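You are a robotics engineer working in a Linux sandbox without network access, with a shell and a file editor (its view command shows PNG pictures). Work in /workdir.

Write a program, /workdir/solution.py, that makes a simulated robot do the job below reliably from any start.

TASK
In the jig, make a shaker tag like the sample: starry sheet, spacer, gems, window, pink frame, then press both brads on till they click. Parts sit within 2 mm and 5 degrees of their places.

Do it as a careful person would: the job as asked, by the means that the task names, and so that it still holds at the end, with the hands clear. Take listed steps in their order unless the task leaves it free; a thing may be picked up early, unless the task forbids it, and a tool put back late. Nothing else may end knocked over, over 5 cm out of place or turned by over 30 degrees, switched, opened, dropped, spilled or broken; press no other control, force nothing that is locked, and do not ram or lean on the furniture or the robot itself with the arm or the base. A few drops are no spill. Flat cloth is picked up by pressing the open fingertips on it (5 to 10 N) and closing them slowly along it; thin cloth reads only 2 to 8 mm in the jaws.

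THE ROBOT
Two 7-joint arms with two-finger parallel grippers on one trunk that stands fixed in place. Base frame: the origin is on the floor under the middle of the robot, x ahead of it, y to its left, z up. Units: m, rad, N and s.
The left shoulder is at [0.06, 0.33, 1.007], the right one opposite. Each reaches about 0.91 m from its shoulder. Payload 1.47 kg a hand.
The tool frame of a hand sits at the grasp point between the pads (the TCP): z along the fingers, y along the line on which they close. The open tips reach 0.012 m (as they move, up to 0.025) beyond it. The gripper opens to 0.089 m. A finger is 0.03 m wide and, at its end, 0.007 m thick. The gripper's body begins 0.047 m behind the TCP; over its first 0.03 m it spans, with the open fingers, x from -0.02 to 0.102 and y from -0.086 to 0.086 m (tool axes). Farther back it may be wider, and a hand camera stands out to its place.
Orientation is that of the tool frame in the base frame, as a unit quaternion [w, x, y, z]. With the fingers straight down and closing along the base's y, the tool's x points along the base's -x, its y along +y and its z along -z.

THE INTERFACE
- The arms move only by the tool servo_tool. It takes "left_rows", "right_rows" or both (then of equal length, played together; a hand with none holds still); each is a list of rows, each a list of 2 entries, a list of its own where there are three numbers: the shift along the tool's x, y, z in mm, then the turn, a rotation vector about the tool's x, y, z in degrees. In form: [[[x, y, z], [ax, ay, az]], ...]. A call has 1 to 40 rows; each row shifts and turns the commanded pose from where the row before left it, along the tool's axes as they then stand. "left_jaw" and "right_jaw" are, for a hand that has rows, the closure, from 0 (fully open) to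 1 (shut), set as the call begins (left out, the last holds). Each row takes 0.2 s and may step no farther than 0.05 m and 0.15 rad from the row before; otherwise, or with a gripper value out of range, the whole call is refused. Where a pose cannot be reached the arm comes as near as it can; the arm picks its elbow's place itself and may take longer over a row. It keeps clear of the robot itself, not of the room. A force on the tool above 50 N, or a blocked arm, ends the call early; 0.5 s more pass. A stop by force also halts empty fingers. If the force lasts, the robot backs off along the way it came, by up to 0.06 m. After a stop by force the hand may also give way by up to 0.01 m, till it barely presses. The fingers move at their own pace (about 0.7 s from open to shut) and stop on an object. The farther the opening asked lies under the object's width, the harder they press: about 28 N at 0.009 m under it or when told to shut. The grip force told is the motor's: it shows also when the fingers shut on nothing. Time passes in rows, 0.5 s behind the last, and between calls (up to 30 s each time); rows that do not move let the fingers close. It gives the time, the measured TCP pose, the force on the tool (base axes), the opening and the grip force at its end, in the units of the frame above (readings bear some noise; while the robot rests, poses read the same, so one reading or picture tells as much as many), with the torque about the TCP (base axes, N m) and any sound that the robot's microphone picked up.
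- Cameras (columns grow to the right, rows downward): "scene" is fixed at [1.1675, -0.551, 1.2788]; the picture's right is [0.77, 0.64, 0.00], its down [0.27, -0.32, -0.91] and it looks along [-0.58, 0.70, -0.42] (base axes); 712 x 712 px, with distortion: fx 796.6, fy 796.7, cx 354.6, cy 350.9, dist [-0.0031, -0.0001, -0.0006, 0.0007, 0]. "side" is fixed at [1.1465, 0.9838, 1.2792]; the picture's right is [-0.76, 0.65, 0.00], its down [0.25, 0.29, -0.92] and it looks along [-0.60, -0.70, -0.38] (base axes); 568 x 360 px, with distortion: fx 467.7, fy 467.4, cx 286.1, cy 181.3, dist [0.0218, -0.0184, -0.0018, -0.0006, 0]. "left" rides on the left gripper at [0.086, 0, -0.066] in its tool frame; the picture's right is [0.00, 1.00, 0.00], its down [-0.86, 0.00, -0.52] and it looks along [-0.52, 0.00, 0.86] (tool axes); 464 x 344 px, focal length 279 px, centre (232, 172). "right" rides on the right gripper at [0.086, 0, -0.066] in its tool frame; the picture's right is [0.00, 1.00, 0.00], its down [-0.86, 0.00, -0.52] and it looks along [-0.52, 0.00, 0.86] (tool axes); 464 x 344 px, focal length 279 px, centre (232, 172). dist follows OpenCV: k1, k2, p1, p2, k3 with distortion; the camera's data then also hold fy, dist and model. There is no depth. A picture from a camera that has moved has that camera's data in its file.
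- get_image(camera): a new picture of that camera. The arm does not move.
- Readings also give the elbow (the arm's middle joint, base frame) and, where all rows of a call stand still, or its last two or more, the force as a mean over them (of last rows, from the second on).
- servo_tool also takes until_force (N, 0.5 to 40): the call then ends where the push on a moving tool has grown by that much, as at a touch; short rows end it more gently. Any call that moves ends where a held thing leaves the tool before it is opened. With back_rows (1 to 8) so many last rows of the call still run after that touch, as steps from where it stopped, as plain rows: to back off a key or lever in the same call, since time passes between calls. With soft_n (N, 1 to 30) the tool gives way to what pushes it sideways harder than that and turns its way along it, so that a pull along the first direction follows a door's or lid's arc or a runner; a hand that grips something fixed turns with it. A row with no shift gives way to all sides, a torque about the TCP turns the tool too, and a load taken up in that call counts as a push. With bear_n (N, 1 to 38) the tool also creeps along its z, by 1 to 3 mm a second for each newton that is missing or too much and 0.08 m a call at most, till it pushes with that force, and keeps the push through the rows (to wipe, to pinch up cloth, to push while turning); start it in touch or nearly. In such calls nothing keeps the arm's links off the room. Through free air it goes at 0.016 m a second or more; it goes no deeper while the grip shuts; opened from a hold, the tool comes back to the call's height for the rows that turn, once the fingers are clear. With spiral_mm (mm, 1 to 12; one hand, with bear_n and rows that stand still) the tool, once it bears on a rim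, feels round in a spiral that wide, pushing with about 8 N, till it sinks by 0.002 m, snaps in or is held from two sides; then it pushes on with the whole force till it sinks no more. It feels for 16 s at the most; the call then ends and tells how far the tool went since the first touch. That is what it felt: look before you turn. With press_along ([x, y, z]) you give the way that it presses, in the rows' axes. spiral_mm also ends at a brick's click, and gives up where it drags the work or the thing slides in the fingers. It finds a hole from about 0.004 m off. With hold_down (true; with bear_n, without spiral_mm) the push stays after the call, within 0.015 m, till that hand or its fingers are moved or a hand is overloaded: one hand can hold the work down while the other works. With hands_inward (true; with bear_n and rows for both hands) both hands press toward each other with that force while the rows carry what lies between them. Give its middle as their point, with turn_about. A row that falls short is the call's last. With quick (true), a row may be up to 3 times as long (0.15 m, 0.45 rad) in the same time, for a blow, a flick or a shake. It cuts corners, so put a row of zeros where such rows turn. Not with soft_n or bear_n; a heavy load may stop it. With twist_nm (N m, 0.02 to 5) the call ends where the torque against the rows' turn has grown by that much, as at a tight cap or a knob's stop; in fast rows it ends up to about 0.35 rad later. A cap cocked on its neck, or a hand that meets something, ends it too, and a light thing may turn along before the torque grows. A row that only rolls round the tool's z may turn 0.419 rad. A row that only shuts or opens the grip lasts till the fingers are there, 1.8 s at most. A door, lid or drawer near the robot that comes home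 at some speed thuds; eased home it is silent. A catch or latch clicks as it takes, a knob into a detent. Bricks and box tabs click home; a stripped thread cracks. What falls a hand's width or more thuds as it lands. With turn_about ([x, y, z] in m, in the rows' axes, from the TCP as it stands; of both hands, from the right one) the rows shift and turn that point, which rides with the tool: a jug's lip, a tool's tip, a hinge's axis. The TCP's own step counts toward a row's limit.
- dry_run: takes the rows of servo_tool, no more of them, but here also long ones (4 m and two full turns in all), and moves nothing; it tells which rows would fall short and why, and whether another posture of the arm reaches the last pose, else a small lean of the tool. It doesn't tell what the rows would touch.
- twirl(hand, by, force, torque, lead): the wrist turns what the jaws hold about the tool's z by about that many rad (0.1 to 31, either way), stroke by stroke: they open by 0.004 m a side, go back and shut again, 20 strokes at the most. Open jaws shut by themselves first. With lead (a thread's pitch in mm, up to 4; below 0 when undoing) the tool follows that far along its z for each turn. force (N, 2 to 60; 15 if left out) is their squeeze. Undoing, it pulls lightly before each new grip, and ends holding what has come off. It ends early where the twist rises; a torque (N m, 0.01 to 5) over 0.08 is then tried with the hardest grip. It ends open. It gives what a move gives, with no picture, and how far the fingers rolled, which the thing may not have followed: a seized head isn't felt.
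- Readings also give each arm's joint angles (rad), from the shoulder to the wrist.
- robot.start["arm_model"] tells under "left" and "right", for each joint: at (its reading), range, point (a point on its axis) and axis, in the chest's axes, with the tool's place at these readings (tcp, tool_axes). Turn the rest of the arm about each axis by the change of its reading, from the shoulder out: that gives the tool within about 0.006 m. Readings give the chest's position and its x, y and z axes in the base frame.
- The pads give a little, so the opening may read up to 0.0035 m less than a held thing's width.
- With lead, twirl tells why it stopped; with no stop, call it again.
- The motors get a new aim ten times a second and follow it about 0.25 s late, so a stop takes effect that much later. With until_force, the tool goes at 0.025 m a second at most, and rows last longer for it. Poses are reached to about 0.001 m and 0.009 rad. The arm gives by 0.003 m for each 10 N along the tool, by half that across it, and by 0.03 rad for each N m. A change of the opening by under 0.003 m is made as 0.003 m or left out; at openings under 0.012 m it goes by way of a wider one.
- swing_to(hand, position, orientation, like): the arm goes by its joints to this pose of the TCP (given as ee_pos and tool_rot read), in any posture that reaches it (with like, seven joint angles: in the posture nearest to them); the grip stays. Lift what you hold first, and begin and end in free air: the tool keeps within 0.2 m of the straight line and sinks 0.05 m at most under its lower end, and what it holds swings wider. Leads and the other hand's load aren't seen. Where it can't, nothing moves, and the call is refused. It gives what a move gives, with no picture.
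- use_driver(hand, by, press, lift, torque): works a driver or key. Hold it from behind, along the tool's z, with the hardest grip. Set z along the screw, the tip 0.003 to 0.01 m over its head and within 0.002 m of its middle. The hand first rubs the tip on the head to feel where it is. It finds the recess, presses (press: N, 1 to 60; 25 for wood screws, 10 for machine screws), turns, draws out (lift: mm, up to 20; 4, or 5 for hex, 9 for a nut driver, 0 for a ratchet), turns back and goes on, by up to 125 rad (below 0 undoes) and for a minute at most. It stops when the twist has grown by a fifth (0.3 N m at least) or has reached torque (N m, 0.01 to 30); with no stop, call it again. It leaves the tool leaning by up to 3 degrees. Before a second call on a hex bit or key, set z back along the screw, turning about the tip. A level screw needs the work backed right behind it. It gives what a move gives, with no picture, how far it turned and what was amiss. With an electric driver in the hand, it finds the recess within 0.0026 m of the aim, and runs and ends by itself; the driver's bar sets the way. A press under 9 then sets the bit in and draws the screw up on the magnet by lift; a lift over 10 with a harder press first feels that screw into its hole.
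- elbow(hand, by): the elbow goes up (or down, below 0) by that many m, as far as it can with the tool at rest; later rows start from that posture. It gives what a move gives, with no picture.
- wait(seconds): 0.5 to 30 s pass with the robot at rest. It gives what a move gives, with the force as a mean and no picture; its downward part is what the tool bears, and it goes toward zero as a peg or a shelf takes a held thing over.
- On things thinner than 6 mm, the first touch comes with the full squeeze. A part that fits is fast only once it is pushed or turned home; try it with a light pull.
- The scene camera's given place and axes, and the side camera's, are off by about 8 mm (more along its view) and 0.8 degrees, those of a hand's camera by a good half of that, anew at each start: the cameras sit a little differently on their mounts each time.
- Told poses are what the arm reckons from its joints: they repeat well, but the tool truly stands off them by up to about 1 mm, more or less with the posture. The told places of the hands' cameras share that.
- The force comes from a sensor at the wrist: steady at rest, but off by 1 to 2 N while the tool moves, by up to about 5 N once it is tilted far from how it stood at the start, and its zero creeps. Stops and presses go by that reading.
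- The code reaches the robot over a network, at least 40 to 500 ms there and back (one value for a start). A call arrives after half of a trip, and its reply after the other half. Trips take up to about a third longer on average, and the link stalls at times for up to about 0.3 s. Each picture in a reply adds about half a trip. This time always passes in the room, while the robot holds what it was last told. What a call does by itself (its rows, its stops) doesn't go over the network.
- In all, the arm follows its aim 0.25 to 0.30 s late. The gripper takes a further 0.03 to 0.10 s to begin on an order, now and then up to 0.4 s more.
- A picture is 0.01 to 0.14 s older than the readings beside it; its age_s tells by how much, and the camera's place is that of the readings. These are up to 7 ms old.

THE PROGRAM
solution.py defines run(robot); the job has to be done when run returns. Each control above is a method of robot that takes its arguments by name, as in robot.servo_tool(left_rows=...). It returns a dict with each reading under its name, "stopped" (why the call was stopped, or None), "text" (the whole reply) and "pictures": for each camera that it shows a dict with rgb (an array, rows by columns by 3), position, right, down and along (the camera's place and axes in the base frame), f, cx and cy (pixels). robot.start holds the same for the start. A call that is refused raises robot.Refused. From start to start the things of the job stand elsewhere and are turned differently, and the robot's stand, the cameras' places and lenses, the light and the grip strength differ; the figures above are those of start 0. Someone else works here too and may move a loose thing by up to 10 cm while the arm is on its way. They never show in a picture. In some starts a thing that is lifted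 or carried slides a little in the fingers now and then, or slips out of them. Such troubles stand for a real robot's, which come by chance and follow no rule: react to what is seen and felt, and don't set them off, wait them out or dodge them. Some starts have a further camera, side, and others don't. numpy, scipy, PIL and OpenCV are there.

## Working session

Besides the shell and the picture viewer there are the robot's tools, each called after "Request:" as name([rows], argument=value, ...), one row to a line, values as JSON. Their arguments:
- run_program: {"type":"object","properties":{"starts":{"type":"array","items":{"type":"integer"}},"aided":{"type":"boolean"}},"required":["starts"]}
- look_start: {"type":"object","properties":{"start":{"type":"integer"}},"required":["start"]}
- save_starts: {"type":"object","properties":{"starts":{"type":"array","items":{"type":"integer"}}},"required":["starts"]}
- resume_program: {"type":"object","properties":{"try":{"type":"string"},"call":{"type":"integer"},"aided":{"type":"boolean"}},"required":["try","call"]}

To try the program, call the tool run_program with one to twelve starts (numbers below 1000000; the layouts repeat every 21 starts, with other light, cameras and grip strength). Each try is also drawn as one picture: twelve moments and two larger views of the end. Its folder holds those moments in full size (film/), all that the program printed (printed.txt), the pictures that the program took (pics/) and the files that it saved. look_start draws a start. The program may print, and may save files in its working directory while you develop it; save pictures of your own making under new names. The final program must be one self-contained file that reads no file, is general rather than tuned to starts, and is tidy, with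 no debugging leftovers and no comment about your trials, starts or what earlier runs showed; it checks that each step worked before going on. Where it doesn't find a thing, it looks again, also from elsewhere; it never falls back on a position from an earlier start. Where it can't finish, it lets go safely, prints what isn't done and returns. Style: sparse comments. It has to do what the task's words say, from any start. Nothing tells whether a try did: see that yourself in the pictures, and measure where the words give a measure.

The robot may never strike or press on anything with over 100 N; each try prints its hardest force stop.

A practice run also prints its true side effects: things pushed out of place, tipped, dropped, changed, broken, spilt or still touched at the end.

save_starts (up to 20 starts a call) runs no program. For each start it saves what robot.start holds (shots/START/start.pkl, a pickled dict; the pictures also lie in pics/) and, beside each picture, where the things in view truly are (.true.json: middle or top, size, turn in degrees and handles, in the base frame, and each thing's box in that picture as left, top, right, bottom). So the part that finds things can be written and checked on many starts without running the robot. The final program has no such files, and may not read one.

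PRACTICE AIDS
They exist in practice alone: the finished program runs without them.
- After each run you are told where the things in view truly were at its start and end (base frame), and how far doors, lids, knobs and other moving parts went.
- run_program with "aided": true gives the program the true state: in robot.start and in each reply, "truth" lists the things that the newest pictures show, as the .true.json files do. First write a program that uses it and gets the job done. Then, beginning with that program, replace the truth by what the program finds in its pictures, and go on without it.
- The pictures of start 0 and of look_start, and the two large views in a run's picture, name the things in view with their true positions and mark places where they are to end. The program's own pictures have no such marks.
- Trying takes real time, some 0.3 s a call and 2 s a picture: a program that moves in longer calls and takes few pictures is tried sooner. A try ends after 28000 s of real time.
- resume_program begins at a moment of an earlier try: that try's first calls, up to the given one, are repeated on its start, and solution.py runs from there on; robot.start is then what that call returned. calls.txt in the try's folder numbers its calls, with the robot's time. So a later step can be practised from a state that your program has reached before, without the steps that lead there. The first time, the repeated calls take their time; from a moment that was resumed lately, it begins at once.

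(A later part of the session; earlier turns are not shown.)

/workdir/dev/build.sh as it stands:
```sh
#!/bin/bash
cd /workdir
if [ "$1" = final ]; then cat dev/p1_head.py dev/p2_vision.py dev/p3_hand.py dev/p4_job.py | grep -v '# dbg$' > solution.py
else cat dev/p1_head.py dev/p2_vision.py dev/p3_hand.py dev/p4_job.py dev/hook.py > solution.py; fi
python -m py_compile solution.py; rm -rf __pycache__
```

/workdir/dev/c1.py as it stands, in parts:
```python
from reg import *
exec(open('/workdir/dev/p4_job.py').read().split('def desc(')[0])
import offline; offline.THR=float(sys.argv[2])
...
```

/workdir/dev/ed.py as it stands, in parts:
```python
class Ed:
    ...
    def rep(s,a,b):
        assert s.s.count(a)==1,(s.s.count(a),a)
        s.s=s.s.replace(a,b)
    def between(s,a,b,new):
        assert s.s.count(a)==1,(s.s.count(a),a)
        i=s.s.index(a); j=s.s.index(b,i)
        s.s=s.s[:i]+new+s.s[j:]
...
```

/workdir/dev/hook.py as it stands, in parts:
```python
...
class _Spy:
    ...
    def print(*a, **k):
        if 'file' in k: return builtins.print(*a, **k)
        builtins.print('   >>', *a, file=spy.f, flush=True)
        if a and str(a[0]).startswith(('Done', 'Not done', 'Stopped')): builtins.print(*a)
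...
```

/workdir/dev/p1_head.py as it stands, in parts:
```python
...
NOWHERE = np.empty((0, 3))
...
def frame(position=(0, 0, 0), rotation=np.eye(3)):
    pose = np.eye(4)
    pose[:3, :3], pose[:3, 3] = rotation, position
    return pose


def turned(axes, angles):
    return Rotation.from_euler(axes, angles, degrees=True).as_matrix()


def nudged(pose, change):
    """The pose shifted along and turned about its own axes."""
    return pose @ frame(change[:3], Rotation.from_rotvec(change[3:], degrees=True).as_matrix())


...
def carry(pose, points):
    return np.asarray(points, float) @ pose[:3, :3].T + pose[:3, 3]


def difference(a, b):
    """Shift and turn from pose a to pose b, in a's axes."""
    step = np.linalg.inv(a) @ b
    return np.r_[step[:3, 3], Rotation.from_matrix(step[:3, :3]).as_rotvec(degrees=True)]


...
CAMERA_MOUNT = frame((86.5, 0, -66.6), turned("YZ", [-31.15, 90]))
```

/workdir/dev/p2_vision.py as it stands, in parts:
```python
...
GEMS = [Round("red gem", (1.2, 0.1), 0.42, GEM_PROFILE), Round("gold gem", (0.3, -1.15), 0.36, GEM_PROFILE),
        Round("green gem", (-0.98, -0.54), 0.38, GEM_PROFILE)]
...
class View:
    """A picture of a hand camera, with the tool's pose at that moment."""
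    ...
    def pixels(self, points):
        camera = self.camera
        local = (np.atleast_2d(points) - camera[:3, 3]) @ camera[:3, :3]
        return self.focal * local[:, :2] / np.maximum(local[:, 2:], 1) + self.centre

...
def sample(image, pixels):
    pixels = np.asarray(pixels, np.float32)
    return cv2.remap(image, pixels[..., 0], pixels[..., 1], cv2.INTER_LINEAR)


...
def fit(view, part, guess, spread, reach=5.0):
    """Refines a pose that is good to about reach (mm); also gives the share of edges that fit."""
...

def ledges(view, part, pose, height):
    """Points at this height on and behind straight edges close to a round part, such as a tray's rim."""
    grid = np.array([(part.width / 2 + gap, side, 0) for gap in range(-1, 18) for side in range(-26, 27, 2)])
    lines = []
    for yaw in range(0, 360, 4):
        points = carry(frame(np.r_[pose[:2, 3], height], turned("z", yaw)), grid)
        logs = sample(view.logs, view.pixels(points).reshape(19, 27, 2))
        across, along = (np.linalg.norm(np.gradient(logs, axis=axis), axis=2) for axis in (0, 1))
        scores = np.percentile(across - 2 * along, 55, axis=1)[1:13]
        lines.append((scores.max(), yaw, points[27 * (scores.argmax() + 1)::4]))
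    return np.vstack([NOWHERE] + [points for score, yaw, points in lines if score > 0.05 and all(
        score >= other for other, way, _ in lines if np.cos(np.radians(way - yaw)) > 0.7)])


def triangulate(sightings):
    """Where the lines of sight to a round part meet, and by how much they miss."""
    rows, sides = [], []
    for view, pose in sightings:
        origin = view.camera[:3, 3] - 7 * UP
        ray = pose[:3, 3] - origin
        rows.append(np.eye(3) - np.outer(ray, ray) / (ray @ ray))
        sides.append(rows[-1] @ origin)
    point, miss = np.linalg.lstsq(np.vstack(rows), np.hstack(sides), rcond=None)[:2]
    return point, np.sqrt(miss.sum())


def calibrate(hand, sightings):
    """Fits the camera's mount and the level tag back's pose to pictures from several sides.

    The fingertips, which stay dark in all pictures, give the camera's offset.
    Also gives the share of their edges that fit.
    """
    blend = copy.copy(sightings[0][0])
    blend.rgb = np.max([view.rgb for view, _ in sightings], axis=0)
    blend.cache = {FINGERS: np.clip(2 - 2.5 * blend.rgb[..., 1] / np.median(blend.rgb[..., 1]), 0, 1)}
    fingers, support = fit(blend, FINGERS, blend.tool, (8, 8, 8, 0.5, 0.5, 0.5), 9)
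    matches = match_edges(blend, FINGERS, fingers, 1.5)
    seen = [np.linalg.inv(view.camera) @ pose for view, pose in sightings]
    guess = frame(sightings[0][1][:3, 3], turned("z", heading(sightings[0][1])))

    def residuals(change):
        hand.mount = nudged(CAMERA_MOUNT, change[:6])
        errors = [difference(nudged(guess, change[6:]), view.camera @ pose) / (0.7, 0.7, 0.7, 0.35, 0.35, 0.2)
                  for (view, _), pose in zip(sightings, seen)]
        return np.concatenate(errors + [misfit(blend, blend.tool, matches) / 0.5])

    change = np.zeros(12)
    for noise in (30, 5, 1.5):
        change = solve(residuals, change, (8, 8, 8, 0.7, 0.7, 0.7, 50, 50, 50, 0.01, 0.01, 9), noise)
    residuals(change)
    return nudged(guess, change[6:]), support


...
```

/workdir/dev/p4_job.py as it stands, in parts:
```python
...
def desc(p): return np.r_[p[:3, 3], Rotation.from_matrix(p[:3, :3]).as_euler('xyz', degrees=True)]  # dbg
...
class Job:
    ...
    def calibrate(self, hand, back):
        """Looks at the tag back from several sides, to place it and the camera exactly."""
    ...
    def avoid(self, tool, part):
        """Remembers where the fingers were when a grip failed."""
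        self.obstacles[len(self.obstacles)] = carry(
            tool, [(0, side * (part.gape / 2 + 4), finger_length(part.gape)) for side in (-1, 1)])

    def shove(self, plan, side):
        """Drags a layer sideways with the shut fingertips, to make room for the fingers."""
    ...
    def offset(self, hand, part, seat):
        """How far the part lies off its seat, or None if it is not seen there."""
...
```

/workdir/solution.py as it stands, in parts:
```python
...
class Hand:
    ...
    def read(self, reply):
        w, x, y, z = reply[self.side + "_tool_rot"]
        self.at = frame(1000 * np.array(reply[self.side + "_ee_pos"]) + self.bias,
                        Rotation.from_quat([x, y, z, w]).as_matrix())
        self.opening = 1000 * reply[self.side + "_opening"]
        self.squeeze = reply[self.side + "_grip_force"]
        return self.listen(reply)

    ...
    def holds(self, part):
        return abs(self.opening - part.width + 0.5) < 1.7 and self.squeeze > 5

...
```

```bash
cd /workdir && sed -n 720,1127p solution.py
```

```text
    def sightings(self, part):
        """Yields where a part may be: from earlier pictures, then from new ones near by and all over the bench."""
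        for pose in self.last_seen(part):
            yield pose
            for turn, reach in ((0, 240), (30, 300)):
                yield from self.spot(self.look_at(pose[:3, 3], reach, turn), part)
        for reach in (330, 220):
            for x, y in LOOKOUTS:
                self.surveys.append(self.look_at(np.array([x, y, self.level]), reach))
                yield from self.spot(self.surveys[-1], part)

    def calibrate(self, hand, back):
        """Looks at the tag back from several sides, to place it and the camera exactly."""
        yaw, sightings = (heading(back) + hand.bearing(back[:3, 3])) / 2, []
        for turn, least, aside in ((0, 31, 45), (20, 15, 0), (0, 40, 0), (-20, 15, 0), (0, 31, -45)):
            point = carry(back, (0, aside, 0))
            goals = [hand.viewpoint(point, 175, yaw + turn, lean) for lean in range(least, 70, 4)]
            for goal in [goal for goal in goals if hand.reaches(self.above(goal, FULL_OPEN))][:1]:
                self.go(hand, goal, FULL_OPEN)
                view = hand.look()
                sightings += [(view, pose) for pose in self.spot(view, BACK) if distance(pose, back) < 40]
        if len(sightings) >= 3:
            pose, support = calibrate(hand, sightings)
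            hand.back, self.level = pose, pose[2, 3]
        return hand.back is not None

    def find_jig(self):
        for x, y in LOOKOUTS[1::-1]:
            self.surveys.append(self.look_at(np.array([x, y, self.level]), 330))
        for back in self.sightings(BACK):
            near = self.nearest_hand(back[:3, 3])
            if self.calibrate(near, back):
                break
        else:
            raise Stuck("the tag back was not found")
        for hand in self.hands:
            if hand is not near:
                self.calibrate(hand, near.back)
        self.obstacles[BACK] = carry(near.back, [(*point, z) for point in polygon_edge(inset(-8))[0] for z in (0, 10)])
        return near.back

    def read_sample(self, back):
        """The gems in the sample's order, from the pointed end on."""
        evidence, model = np.zeros((3, 3)), None
        for aside, turn in itertools.product((0, -150, 150), (0, 25, -25)):
            point = carry(back, (220, aside, 60)) if model is None else model[:3, 3]
            view = self.look_at(point, 240 - aside / 10, turn, (60 + aside / 15, 70))
            pose = find_sample(view, self.level + 30)
            if pose is not None:
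                model = pose
                evidence += gem_evidence(view, pose)
                orders = sorted((evidence[range(3), order].sum(), order) for order in itertools.permutations(range(3)))
                if orders[-1][0] - orders[-2][0] > 0.25:
                    self.settled += list(carry(model, [(x, 0, 0) for x in range(-64, 65, 8)]))
                    return [GEMS[index] for index in orders[-1][1]]
        raise Stuck("the sample could not be read")

    def note_obstacles(self, view, part, pose):
        """Remembers what stands near a part."""
        for kind in GEMS + [BRAD]:
            poses = [p for p, _ in find_rounds(view, kind, self.level + TRAY) if distance(p, pose) > 12]
            self.obstacles[kind] = np.vstack([NOWHERE] + [carry(p, kind.points[::4]) for p in poses])
        self.obstacles["ledges"] = ledges(view, part, pose, self.level + RIM) if isinstance(part, Round) else NOWHERE

    # Picking up

    def plan(self, part, pose, seat, former=None, loyalty=0):
        """Chooses the hand and its attitude: upright if it reaches, with room for the fingers."""
        flat, plans = isinstance(part, Layer), []
        obstacles = np.vstack([points for kind, points in self.obstacles.items() if kind is not part or not flat])
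        for hand in (hand for hand in self.hands if hand.back is not None):
            bearing, turn = hand.bearing(pose[:3, 3]), 0
            if flat:
                ways = [(pose, along, 0.4 * abs(along)) for along in (0, -22, 22, -44, 44)]
            else:
                ways = [(frame(pose[:3, 3], turned("z", bearing + off)), 0, 0.1 * abs(off))
                        for off in range(-90, 91, 10)]
                turn = hand.bearing(carry(hand.back, seat)) - heading(hand.back)
            place = frame(seat, turned("z", turn if part is BRAD else np.clip(turn, -20, 20)))
            for source, along, cost in ways:
                for lean in range(10 if flat else 0, 52, 3):
                    grip = grasp(part, lean, along)
                    slack = min(hand.slack(shifted(end @ grip, up * UP))
                                for end in (source, hand.back @ place) for up in (0, 45))
                    if slack > 8:
                        cramp = crowding(source @ grip, part.gape, obstacles)
                        far = np.linalg.norm(pose[:3, 3] - hand.shoulder) / 100
                        plan = Plan(hand, source, grip, place)
                        change = loyalty if former and not alike(plan, former) else 0
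                        plans.append((cost + lean + 8 * cramp + 2 * max(20 - slack, 0) + far + change, plan))
                        if slack > 20 and (flat or not cramp):
                            break
        return min(plans, key=lambda entry: entry[0], default=(0, None))[1]

    def inspect(self, plan, part):
        """Measures the part from just above, ending with the fingers over it."""
        hand, pose, seen = plan.hand, plan.pose, []
        hover = self.above(pose @ plan.grasp, part.gape, max(CLEAR, pose[2, 3] - self.level + 22))
        if isinstance(part, Layer):
            behind = 2 * max(165 - slope(plan.grasp), 0)
            self.go(hand, shifted(hover, -behind * pose[:3, 0]), part.gape)
            view = hand.look()
            self.note_obstacles(view, part, pose)
            return next(iter(self.spot(view, part, pose)), None)
        for behind in (55, 0):
            self.go(hand, shifted(hover, np.r_[(pose - plan.pose)[:2, 3], 0] - behind * plan.pose[:3, 0]), part.gape)
            view = hand.look()
            found = self.spot(view, part, frame(pose[:3, 3]))
            if not found:
                return None
            pose = min(found, key=lambda sighted: distance(sighted, pose))
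            if distance(pose, plan.pose) > 12:
                return pose
            seen.append((view, pose))
            if behind:
                self.note_obstacles(view, part, pose)
        point, miss = triangulate(seen)
        return frame(point) if miss < 2 and -15 < point[2] - self.level < 35 else None

    def locate(self, part, seat):
        """Finds the part and brings a hand over it; gives the plan for taking it."""
        for pose in self.sightings(part):
            plan = self.plan(part, pose, seat)
            for loyalty in (10, 25, 60, 200):
                pose = plan and self.inspect(plan, part)
                if pose is None:
                    break
                self.places[part] = pose
                former, plan = plan, self.plan(part, pose, seat, plan, loyalty)
                if plan and alike(plan, former):
                    return plan
        raise Stuck(f"the {part.name} was not found within reach")

    def pick(self, part, plan):
        """Grips and lifts the part; gives its pose in the tool's frame, or None."""
        hand, pose, goal = plan.hand, plan.pose, plan.pose @ plan.grasp
        flat = isinstance(part, Layer)
        lowest = tip_height(goal, part.width) - 0.5 if flat else pose[2, 3] - 4.5
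        hand.move(shifted(goal, (hand.at[2, 3] - goal[2, 3]) * UP))
        free = hand.move(shifted(goal, 20 * UP), step=4, until_force=4) and hand.move(
            shifted(goal, (lowest - tip_height(goal, hand.opening)) * UP), step=1.2, until_force=3)
        floor = tip_height(hand.at, hand.opening)
        if not free:
            if floor - pose[2, 3] > (-1 if flat else 2.7):
                return self.avoid(hand.at, part)
            if not flat:
                pose, goal = (shifted(each, min(floor - pose[2, 3], 1.5) * UP) for each in (pose, goal))
            goal = shifted(goal, max(floor + 0.2 - tip_height(goal, part.width), 0) * UP)
        hand.move(goal)
        hand.grip(part.pinch)
        self.picked_at = hand.at
        hold = np.linalg.inv(hand.at) @ pose
        hold[1, 3] = 0
        if not hand.holds(part):
            return self.avoid(hand.at, part)
        hold = hold if flat else self.review(hand, part, hold, lifted=False)[0]
        self.lift(hand, CLEAR + 5)
        return hold if hand.holds(part) else None

    def avoid(self, tool, part):
        """Remembers where the fingers were when a grip failed."""
        self.obstacles[len(self.obstacles)] = carry(
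            tool, [(0, side * (part.gape / 2 + 4), finger_length(part.gape)) for side in (-1, 1)])

    def shove(self, plan, side):
        """Drags a layer sideways with the shut fingertips, to make room for the fingers."""
        hand, pose = plan.hand, plan.pose
        spot = frame(carry(pose, (0, 20 * side, 0)), turned("z", heading(pose)))
        tool = spot @ fingertips(np.zeros(3), max(180 - slope(plan.grasp), 20), 0)
        self.go(hand, shifted(tool, 25 * UP), 0)
        if not hand.move(shifted(tool, -12 * UP), step=1.2, until_force=3):
            hand.bear(4, play=8, sideways=-22 * side)
        self.lift(hand)

    # Putting in place

    def review(self, hand, part, hold, lifted=True):
        """Measures anew how the part sits in the fingers."""
        view = hand.look()
        if not hand.holds(part):
            raise Slipped
        before = view.tool @ hold
        if isinstance(part, Layer):
            pose, support = max((fit(view, part, before, (5, 2, 3, 3, 8, 3), reach) for reach in (2, 6)),
                                key=lambda result: result[1])
        else:
            pose, support = pinpoint(view, part, before, 6 if lifted else 12)
            was, now = (distance(each, view.camera) for each in (before, pose))
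            if lifted and was - now > 1.5:  # it looks nearer because it slid down
                pose = shifted(pose, (was / now - 1) * (pose[:3, 3] + part.shoulder - view.camera[:3, 3]))
        measured = np.linalg.inv(view.tool) @ pose
        return (measured if support > 0.28 and abs(measured[1, 3]) < 2 else hold), view

    def bring(self, hand, part, hold, pose, **options):
        """Moves the held part to the pose."""
        hand.move(pose @ np.linalg.inv(hold), **options)
        if not hand.holds(part):
            raise Slipped

    def measure_tag(self, hand, view):
        expected = shifted(hand.back, self.height * UP)
        pose, support = fit(view, self.top, expected, (2, 2, 0.15, 0.03, 0.03, 1), 3)
        if support > 0.25:
            hand.back = frame(np.r_[pose[:2, 3], hand.back[2, 3]], turned("z", heading(pose)))

    def compare(self, hand, part, hold):
        """Measures the tag and the held part in one picture."""
        hold, view = self.review(hand, part, hold)
        view.hide(carry(view.tool @ hold, part.points))
        self.measure_tag(hand, view)
        return hold

    def approach(self, hand, part, hold, seat):
        """Carries the part over its seat, with a pause beside the jig from where the tag is in sight."""
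        tool = self.above(hand.back @ seat @ np.linalg.inv(hold), part.width, CLEAR + 5)
        ahead, side = (hand.back @ seat)[:3, :2].T
        side = side * np.sign(side @ (hand.at - tool)[:3, 3]) * (48 + part.width / 2)
        stops = [shifted(tool, np.r_[(hand.back - tool)[:2, 3], 0] + side - behind * ahead)
                 for behind in range(15, 100, 10)]
        self.bring(hand, part, hold, next(filter(hand.reaches, stops), stops[-1]) @ hold)
        hold = self.compare(hand, part, hold)
        tool = self.above(hand.back @ seat @ np.linalg.inv(hold), part.width, CLEAR + 5)
        self.bring(hand, part, hold, tool @ hold)
        return self.review(hand, part, hold)[0]

    def align(self, hand, part, hold, pose):
        for _ in range(4):
            self.bring(hand, part, hold, pose, step=8)
            hold, _ = self.review(hand, part, hold)
            error = difference(pose, hand.at @ hold)
            if np.linalg.norm(error[:2]) + abs(error[5]) * isinstance(part, Layer) < 0.7 and abs(error[2]) < 1.2:
                break
        return hold

    def thread(self, hand, part, hold, seat):
        """Lowers a layer or brad over the posts, feeling around if it lands on their tips."""
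        target, foot = hand.back @ seat, part.thickness if isinstance(part, Layer) else 0
        tips = shifted(target, (hand.back[2, 3] + POST + foot - target[2, 3]) * UP)
        clicks = hand.clicks
        for offset in FEELERS:
            aside = np.r_[offset, 0]
            hold = self.align(hand, part, hold, shifted(tips, aside + 3.5 * UP))
            self.bring(hand, part, hold, shifted(tips, aside - 8 * UP), step=0.6, until_force=2.5)
            depth = tips[2, 3] - (hand.at @ hold)[2, 3]
            if depth > 2.0 or hand.clicks > clicks:
                break
            if part is BRAD and depth < -1.3:
                hold = np.linalg.inv(hand.at) @ shifted(hand.at @ hold, depth * UP)
            hand.rise(5, step=3)
        else:
            raise Stuck(f"the {part.name} would not go over the posts")
        for force in (4, 6):
            if isinstance(part, Layer) and tip_height(hand.at, part.width) > target[2, 3] - foot + 2.5:
                hand.rise(target[2, 3] - 1 - (hand.at @ hold)[2, 3], step=1, until_force=force)

    def sink(self, hand, part, hold, seat):
        """Lowers a gem into its well until the fingertips touch the spacer."""
        seat = shifted(seat, (-CREEP, 0, 0))
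        for _ in range(5):
            tool = self.above(hand.back @ seat @ np.linalg.inv(hold), part.width, self.height + 2.5)
            self.bring(hand, part, hold, tool @ hold, step=5)
            hand.rise(-5, step=0.7, until_force=2.5)
            hold = self.compare(hand, part, hold)
            if distance(hand.back @ seat, hand.at @ hold) < 0.6:
                break
            hand.rise(2.5)

    def deliver(self, part, plan, hold):
        hand = plan.hand
        hold, _ = self.review(hand, part, hold)
        hold = self.approach(hand, part, hold, plan.seat)
        (self.sink if part in GEMS else self.thread)(hand, part, hold, plan.seat)
        for play in (1.2, 7):
            hand.grip(part.width + play)
        self.lift(hand, CLEAR + 10)

    def offset(self, hand, part, seat):
        """How far the part lies off its seat, or None if it is not seen there."""
        for turn in (0 if part in GEMS else None, 20, -20):
            view = hand.look() if turn is None else self.look_at(carry(hand.back, seat), 150, turn, hand=hand)
            if part in GEMS:
                self.measure_tag(hand, view)
            target = hand.back @ frame(seat)
            if isinstance(part, Layer):
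                pose, support = fit(view, part, target, (5, 5, 5, 3, 3, 3), 3)
                seen = support > 0.45
            else:
                pose, support = pinpoint(view, part, shifted(target, (part is BRAD) * UP), 5)
                seen = support > 0.22 and looks_like(view, part, pose)
            error = difference(target, pose)
            if seen and np.linalg.norm(error[:2]) < (4.5 if part in GEMS else 2.5) \
                    and abs(error[2]) < 2.5 and slope(pose) < 2.5:
                return error[:3] * (1, 1, 0)
        return None

    def centre(self, hand, gem, seat, offset):
        """Drags a gem to the middle of its well with an edge of the shut fingertips."""
        for allowed in (0.8, 0.8, 0.8, 0.9, 1.0, 1.1, 1.2, 1.4, 1.6):
            if offset is None or np.linalg.norm(offset) < allowed:
                break
            tool = hand.back @ fingertips(seat + offset + gem.thickness * UP, 35, 0)
            self.go(hand, shifted(tool, 20 * UP), 0)
            hand.move(shifted(tool, 4 * UP), step=5)
            if not hand.move(shifted(tool, -3 * UP), step=0.7, until_force=2.5):
                pressed = shifted(hand.at, -1.5 * UP)
                hand.move(pressed, step=0.4)
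                hand.move(shifted(pressed, hand.back[:3, :3] @ ((YIELD, 0, 0) - offset)), step=0.4)
            hand.rise(6, step=2)
            offset = self.offset(hand, gem, seat)
        return offset is not None and np.linalg.norm(offset) < 2

    def install(self, part, seat):
        for attempt in range(11):
            plan = self.locate(part, seat)
            hand, clicks = plan.hand, plan.hand.clicks
            try:
                hold = self.pick(part, plan)
            except Slipped:
                hold = None
            if hold is None:
                hand.grip(part.gape)
                if isinstance(part, Layer) and attempt % 2:
                    self.shove(plan, attempt % 4 - 2)
                continue
            self.vacated.append(plan.pose)
            try:
                self.deliver(part, plan, hold)
            except Slipped:
                self.places[part] = frame(np.r_[hand.at[:2, 3], plan.pose[2, 3]], turned("z", heading(hand.at)))
                hand.grip(part.gape)
                self.lift(hand, CLEAR + 10)
                if distance(hand.at @ hold, hand.back @ plan.seat) > 20:
                    continue
            self.places[part] = hand.back @ plan.seat
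            offset = self.offset(hand, part, seat)
            if offset is not None:
                del self.places[part]
                if isinstance(part, Layer):
                    self.top, self.height = part, seat[2]
                else:
                    self.settled.append(carry(hand.back, seat) + 6 * UP)
                if part is BRAD and hand.clicks == clicks:
                    self.press(seat)
                if part not in GEMS or self.centre(hand, part, seat, offset):
                    self.undone.remove(part.name)
                return
        raise Stuck(f"the {part.name} could not be put in its place")

    def press(self, seat):
        """Pushes on a brad's head with the shut fingertips until it clicks."""
        options = []
        for hand in (hand for hand in self.hands if hand.back is not None):
            head = carry(hand.back, np.add(seat, (0, 0, BRAD.thickness + 1.5)))
            for lean in (0, *range(14, 56, 2)):
                # Under load a leaning hand rolls upright, so it needs reach to spare.
                tool, rolled = (frame(head, turned("z", hand.bearing(head)))
                                @ fingertips(np.array([-0.5 if lean else -FINGER_HALF_WIDTH, 0, 0]), each, 0)
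                                for each in (lean, max(lean - 7, 0)))
                if all(hand.reaches(shifted(rolled, up * UP)) for up in (-45, 25)):
                    options.append((lean + np.linalg.norm(head - hand.shoulder) / 100, hand, tool))
        _, hand, tool = min(options, key=lambda option: option[0])
        for _ in range(3):
            clicks = hand.clicks
            self.go(hand, shifted(tool, 20 * UP), 0)
            hand.move(shifted(tool, 5 * UP), step=5)
            hand.look()
            hand.move(shifted(tool, -5 * UP), step=1, until_force=3)
            for force in (15, 25, 32, 38):
                if hand.clicks == clicks:
                    hand.bear(force)
            hand.bear(2)
            hand.rise(25, step=8)
            if hand.clicks > clicks:
                return
        raise Stuck("a brad did not click")

    def do(self):
        for hand in self.hands:
            self.park(hand)
        gems = self.read_sample(self.find_jig())
        for part in (STARRY, SPACER, WINDOW, FRAME):
            for pose in self.last_seen(part)[:1]:
                self.obstacles[part] = carry(pose, part.points)
        for part in (STARRY, SPACER, WINDOW, FRAME):
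            self.install(part, (0, 0, self.height + part.thickness))
            if part is SPACER:
                for gem, x in zip(gems, (WELL_X, 0, -WELL_X)):
                    self.install(gem, (x, 0, STARRY.thickness))
        for x in (HOLE_X, -HOLE_X):
            self.install(BRAD, (x, 0, self.height))

    def let_go(self):
        hand = self.active
        if hand and hand.squeeze > 5 and hand.opening > 5:
            self.go(hand, self.picked_at)
            hand.move(self.picked_at, step=1.5, until_force=3)
            hand.grip(hand.opening + 10)
        self.stand_down()


def run(robot):
    job = Job(robot)
    try:
        job.do()
    except (Stuck, robot.Refused) as trouble:
        print(f"Stopped: {trouble}.")
    job.let_go()
    print(f"Not done: {', '.join(job.undone)}." if job.undone else "Done: the tag is assembled and both brads clicked.")
```

```bash
cd /workdir && cat dev/ed.py && grep -n '# dbg$' dev/p*.py && awk 'length>120{print FILENAME": "FNR}' solution.py; python3 -m pyflakes solution.py 2>&1 | head; tail -5 dev/p3_hand.py | cat -A | cut -c1-100; head -5 dev/p4_job.py; cat dev/summ.py
```

```text
class Ed:
    def __init__(s,f): s.f=f; s.s=open(f).read()
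    def rep(s,a,b):
        assert s.s.count(a)==1,(s.s.count(a),a)
        s.s=s.s.replace(a,b)
    def between(s,a,b,new):
        assert s.s.count(a)==1,(s.s.count(a),a)
        i=s.s.index(a); j=s.s.index(b,i)
        s.s=s.s[:i]+new+s.s[j:]
    def __enter__(s): return s
    def __exit__(s,t,*a):
        if t is None: open(s.f,'w').write(s.s)
dev/p4_job.py:34:def desc(p): return np.r_[p[:3, 3], Rotation.from_matrix(p[:3, :3]).as_euler('xyz', degrees=True)]  # dbg
dev/p4_job.py:94:            print("RESWING", desc(goal))  # dbg
dev/p4_job.py:115:            print("spot", part.name, round(support, 2), desc(pose) if pose is not None else None)  # dbg
dev/p4_job.py:118:        print("spot", part.name, [(desc(p)[:3], round(float(s), 2)) for p, s in found])  # dbg
dev/p4_job.py:154:            print("cal", hand.side, difference(CAMERA_MOUNT, hand.mount), desc(pose), support)  # dbg
dev/p4_job.py:184:                print("sample", desc(pose), evidence.ravel())  # dbg
dev/p4_job.py:196:        if len(self.obstacles["ledges"]): print("LEDGE", len(self.obstacles["ledges"]))  # dbg
dev/p4_job.py:251:        print("triangulated", point, round(miss, 2))  # dbg
dev/p4_job.py:277:        print("floor", not free, round(floor - pose[2, 3], 2), round(floor, 1))  # dbg
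dev/p4_job.py:280:                print("BLOCKED")  # dbg
dev/p4_job.py:306:        print("SHOVE", side)  # dbg
dev/p4_job.py:328:        print("hold change", difference(before, pose), round(support, 2))  # dbg
dev/p4_job.py:341:        print("register", difference(expected, pose), round(support, 2))  # dbg
dev/p4_job.py:370:            print("align", error)  # dbg
dev/p4_job.py:385:            print("depth", offset, round(depth, 1))  # dbg
dev/p4_job.py:396:        print("down", difference(target, hand.at @ hold))  # dbg
dev/p4_job.py:406:            print("down", difference(hand.back @ seat, hand.at @ hold))  # dbg
dev/p4_job.py:434:            print("RESULT", part.name, error, round(support, 2), seen)  # dbg
dev/p4_job.py:449:                print("NUDGE", offset, hand.at[:3, 3] - tool[:3, 3])  # dbg
dev/p4_job.py:461:            print("PUT", part.name, hand.side, desc(plan.pose), "lean", round(180 - slope(plan.grasp)))  # dbg
dev/p4_job.py:467:                print("PICK FAILED")  # dbg
dev/p4_job.py:476:                print("SLIPPED")  # dbg
dev/p4_job.py:510:        print("PRESS", hand.side, round(180 - slope(tool)))  # dbg
dev/p4_job.py:517:            print("touch", hand.at[2, 3] - tool[2, 3])  # dbg
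dev/p4_job.py:521:                    print("bear", force, hand.at[:3, 3] - tool[:3, 3])  # dbg
python3.13: No module named pyflakes
$
    def viewpoint(self, point, distance, yaw, lean=31.0):$
        """The tool pose that has the point in the middle of the picture."""$
        camera = frame(rotation=attitude(yaw, lean)) @ self.mount$
        return frame(point - distance * camera[:3, 2] - camera[:3, 3], attitude(yaw, lean))$

# ---------------------------------------------------------------- grips

def tip_height(tool, opening):
    return carry(tool, [(x, 0, finger_length(opening)) for x in (-FINGER_HALF_WIDTH, FINGER_HALF_WIDTH)])[:, 2].min()
import sys, re, glob
import numpy as np
def nums(s): return [float(x) for x in re.findall(r'-?\d+\.?\d*(?:e-?\d+)?', s.replace('float64', ''))]
f1 = lambda v: ' '.join('%.1f' % x for x in v)
for d in sorted(glob.glob(f'/workdir/runs/{sys.argv[1]}*')):
    if len(sys.argv) > 2 and d.split('start')[-1] not in sys.argv[2:]: continue
    print('==', d.split('/')[-1]); line = ''; n = 0; first = True
    for l in open(d + '/log.txt'):
        if l[0].isdigit():
            n = int(l.split()[0])
            if 'heard' in l: line += ' [%s@%d]' % (re.search(r'heard: (\w+)', l).group(1), n)
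            for k in ('out of reach', 'blocked', 'REFUSED', 'left the', 'slipped'):
                if k in l: line += f' [{k}@{n}]'
            continue
        l = l.strip()[3:]
        w = l.split()
        if not w: continue
        if w[0] in ('PUT', 'PRESS'):
            print(line); first = True
            line = f'{n} ' + (l[4:10] + ' ' + l.split('[')[0].split()[-1][0] + ' L' + w[-1] if w[0] == 'PUT' else l)
        elif w[0] == 'cal': line += ' cal' + w[1][0] + ' ' + f1(nums(l)[6:9] + nums(l)[11:12]) + ' e%.2f' % nums(l)[-1]
        elif w[0] == 'sample': line += ' S'
        elif w[0] == 'floor': line += ' fl' + w[1][0] + w[2]
        elif w[0] == 'hold':
            v = nums(l)
            if max(map(abs, v[:3])) > 0.8 or max(map(abs, v[3:6])) > 1.5 or v[6] < 0.3: line += f' h{n}(' + f1(v[:3] + (v[3:6] if max(map(abs, v[3:6])) > 0.9 else [])) + ' s%.2f)' % v[6]
            first = False
        elif w[0] == 'register': v = nums(l); line += ' g(' + f1(v[:3] + v[5:6]) + ' s%.2f)' % v[6]
        elif w[0] == 'depth': line += ' d' + w[-1]
        elif w[0] == 'down': line += ' dn(' + f1(nums(l)[:3]) + ')'
        elif w[0] == 'RESULT': v = nums(l); line += ' R(' + f1(v[:3]) + ' s%.2f)' % v[6]
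        elif w[0] == 'touch': line += ' t%.1f' % float(w[1])
        elif w[0] == 'bear': line += f' b{w[1]}:%.1f' % nums(l)[3]
        elif w[0].isupper() or w[0] in ('Done:', 'Not', 'Stopped:'): line += f' !{n} ' + l[:50]
    print(line)
```

```bash
cd /workdir && cp dev/p2_vision.py dev/p2_vision.bak2 && cp dev/p4_job.py dev/p4_job.bak2 && cat > /tmp/e1.py <<'EOF'
import sys; sys.path.insert(0, '/workdir/dev')
from ed import Ed
with Ed('/workdir/dev/p2_vision.py') as e:
    e.between('def ledges(', 'def triangulate(', '''def ledges(view, part, pose, height):
    """Points at this height on and behind straight edges close to a round part, such as a tray's rim."""
    grid = np.array([[(part.width / 2 + gap, side, 0) for side in range(-26, 27, 2)] for gap in range(-1, 18)])
    lines = []
    for yaw in range(0, 360, 4):
        points = carry(frame(np.r_[pose[:2, 3], height], turned("z", yaw)), grid)
        logs = sample(view.logs, view.pixels(points.reshape(-1, 3)).reshape(*grid.shape[:2], 2))
        across, along = (np.linalg.norm(np.gradient(logs, axis=axis), axis=2) for axis in (0, 1))
        scores = np.percentile(across - 2 * along, 55, axis=1)[1:13]
        lines.append((scores.max(), yaw, np.vstack(points[scores.argmax() + 1:])[::4]))
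    return np.vstack([NOWHERE] + [points for score, yaw, points in lines if score > 0.05 and all(
        score >= other for other, way, _ in lines if np.cos(np.radians(way - yaw)) > 0.7)])


''')
    e.rep('''    The fingertips, which stay dark in all pictures, give the camera's offset.
    Also gives the share of their edges that fit.
''', '''    The fingertips, which stay dark in all pictures, give the camera's offset.
''')
    e.rep("fingers, support = fit(blend,", "fingers, _ = fit(blend,")
    e.rep("    residuals(change)\n    return nudged(guess, change[6:]), support\n",
          "    hand.mount = nudged(CAMERA_MOUNT, change[:6])\n    return nudged(guess, change[6:])\n")
with Ed('/workdir/dev/p4_job.py') as e:
    e.rep('''            pose, support = calibrate(hand, sightings)
            print("cal", hand.side, difference(CAMERA_MOUNT, hand.mount), desc(pose), support)  # dbg
            hand.back, self.level = pose, pose[2, 3]
''', '''            hand.back = calibrate(hand, sightings)
            print("cal", hand.side, difference(CAMERA_MOUNT, hand.mount), desc(hand.back), 0)  # dbg
            self.level = hand.back[2, 3]
''')
    e.rep('''                return self.avoid(hand.at, part)
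            if not flat:''', '''                self.avoid(hand.at, part)
                return None
            if not flat:''')
    e.rep('''        if not hand.holds(part):
            return self.avoid(hand.at, part)
''', '''        if not hand.holds(part):
            self.avoid(hand.at, part)
            return None
''')
    e.rep("self.shove(plan, attempt % 4 - 2)", "self.shove(plan, -1 if attempt % 4 == 1 else 1)")
    e.rep('''# ---------------------------------------------------------------- grips
''', '''
# ---------------------------------------------------------------- grips
''')
    e.rep('''    print(f"Not done: {', '.join(job.undone)}." if job.undone else "Done: the tag is assembled and both brads clicked.")''',
          '''    if job.undone:
        print(f"Not done: {', '.join(job.undone)}.")
    else:
        print("Done: the tag is assembled and both brads clicked.")''')
EOF
python3 /tmp/e1.py && dev/build.sh final && awk 'length>120{print FILENAME": "FNR}' solution.py; python3 - <<'EOF'
import ast,re,collections
src=open('/workdir/solution.py').read()
t=ast.parse(src)
names=collections.Counter(re.findall(r'[A-Za-z_]\w*',src))
for n in ast.walk(t):
    if isinstance(n,(ast.FunctionDef,ast.ClassDef)) and names[n.name]<2: print('unused def',n.name)
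    if isinstance(n,ast.Name) and isinstance(n.ctx,ast.Store) and names[n.id]<2: print('unused name',n.id)
    if isinstance(n,ast.Attribute) and isinstance(n.ctx,ast.Store) and names[n.attr]<2: print('unused attr',n.attr)
for f in ast.walk(t):
    if isinstance(f,ast.FunctionDef):
        st={n.id for n in ast.walk(f) if isinstance(n,ast.Name) and isinstance(n.ctx,ast.Store)}|{a.arg for a in f.args.args}
        ld={n.id for n in ast.walk(f) if isinstance(n,ast.Name) and isinstance(n.ctx,ast.Load)}
        u=st-ld-{'_','self'}
        if u: print(f.name,u)
EOF
grep -n "print\|open(" solution.py
cat > /tmp/chk.py <<'EOF'
import numpy as np, types, importlib.util
def load(files):
    m=types.ModuleType('m'); exec('\n'.join(open(f).read() for f in files), m.__dict__); return m
a=load(['/workdir/dev/p1_head.py','/workdir/dev/p2_vision.bak2']); b=load(['/workdir/dev/p1_head.py','/workdir/dev/p2_vision.py'])
import cv2
rng=np.random.default_rng(0)
img=np.full((344,464,3),120,np.uint8); img[:, 255:]=40
for m in (a,b):
    hand=types.SimpleNamespace(white=None,mount=m.CAMERA_MOUNT)
    v=m.View(hand,dict(f=279,cx=232,cy=172,right=[0,1,0],down=[1,0,0],along=[0,0,-1],position=[0,0,0.2],rgb=img))
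    r=m.ledges(v,m.GEMS[0],m.frame((0,0,0)),0); print(r.shape,r.sum(axis=0))
EOF
python3 /tmp/chk.py
```

```text
unused def run
1127:        print(f"Stopped: {trouble}.")
1130:        print(f"Not done: {', '.join(job.undone)}.")
1132:        print("Done: the tag is assembled and both brads clicked.")
(75, 3) [ -57.06067711 1634.00400218    0.        ]
(75, 3) [ -57.06067711 1634.00400218    0.        ]
numpy/_core/fromnumeric.py:3860: RuntimeWarning: Mean of empty slice.
  return _methods._mean(a, axis=axis, dtype=dtype,
numpy/_core/_methods.py:136: RuntimeWarning: invalid value encountered in divide
  ret = um.true_divide(
```

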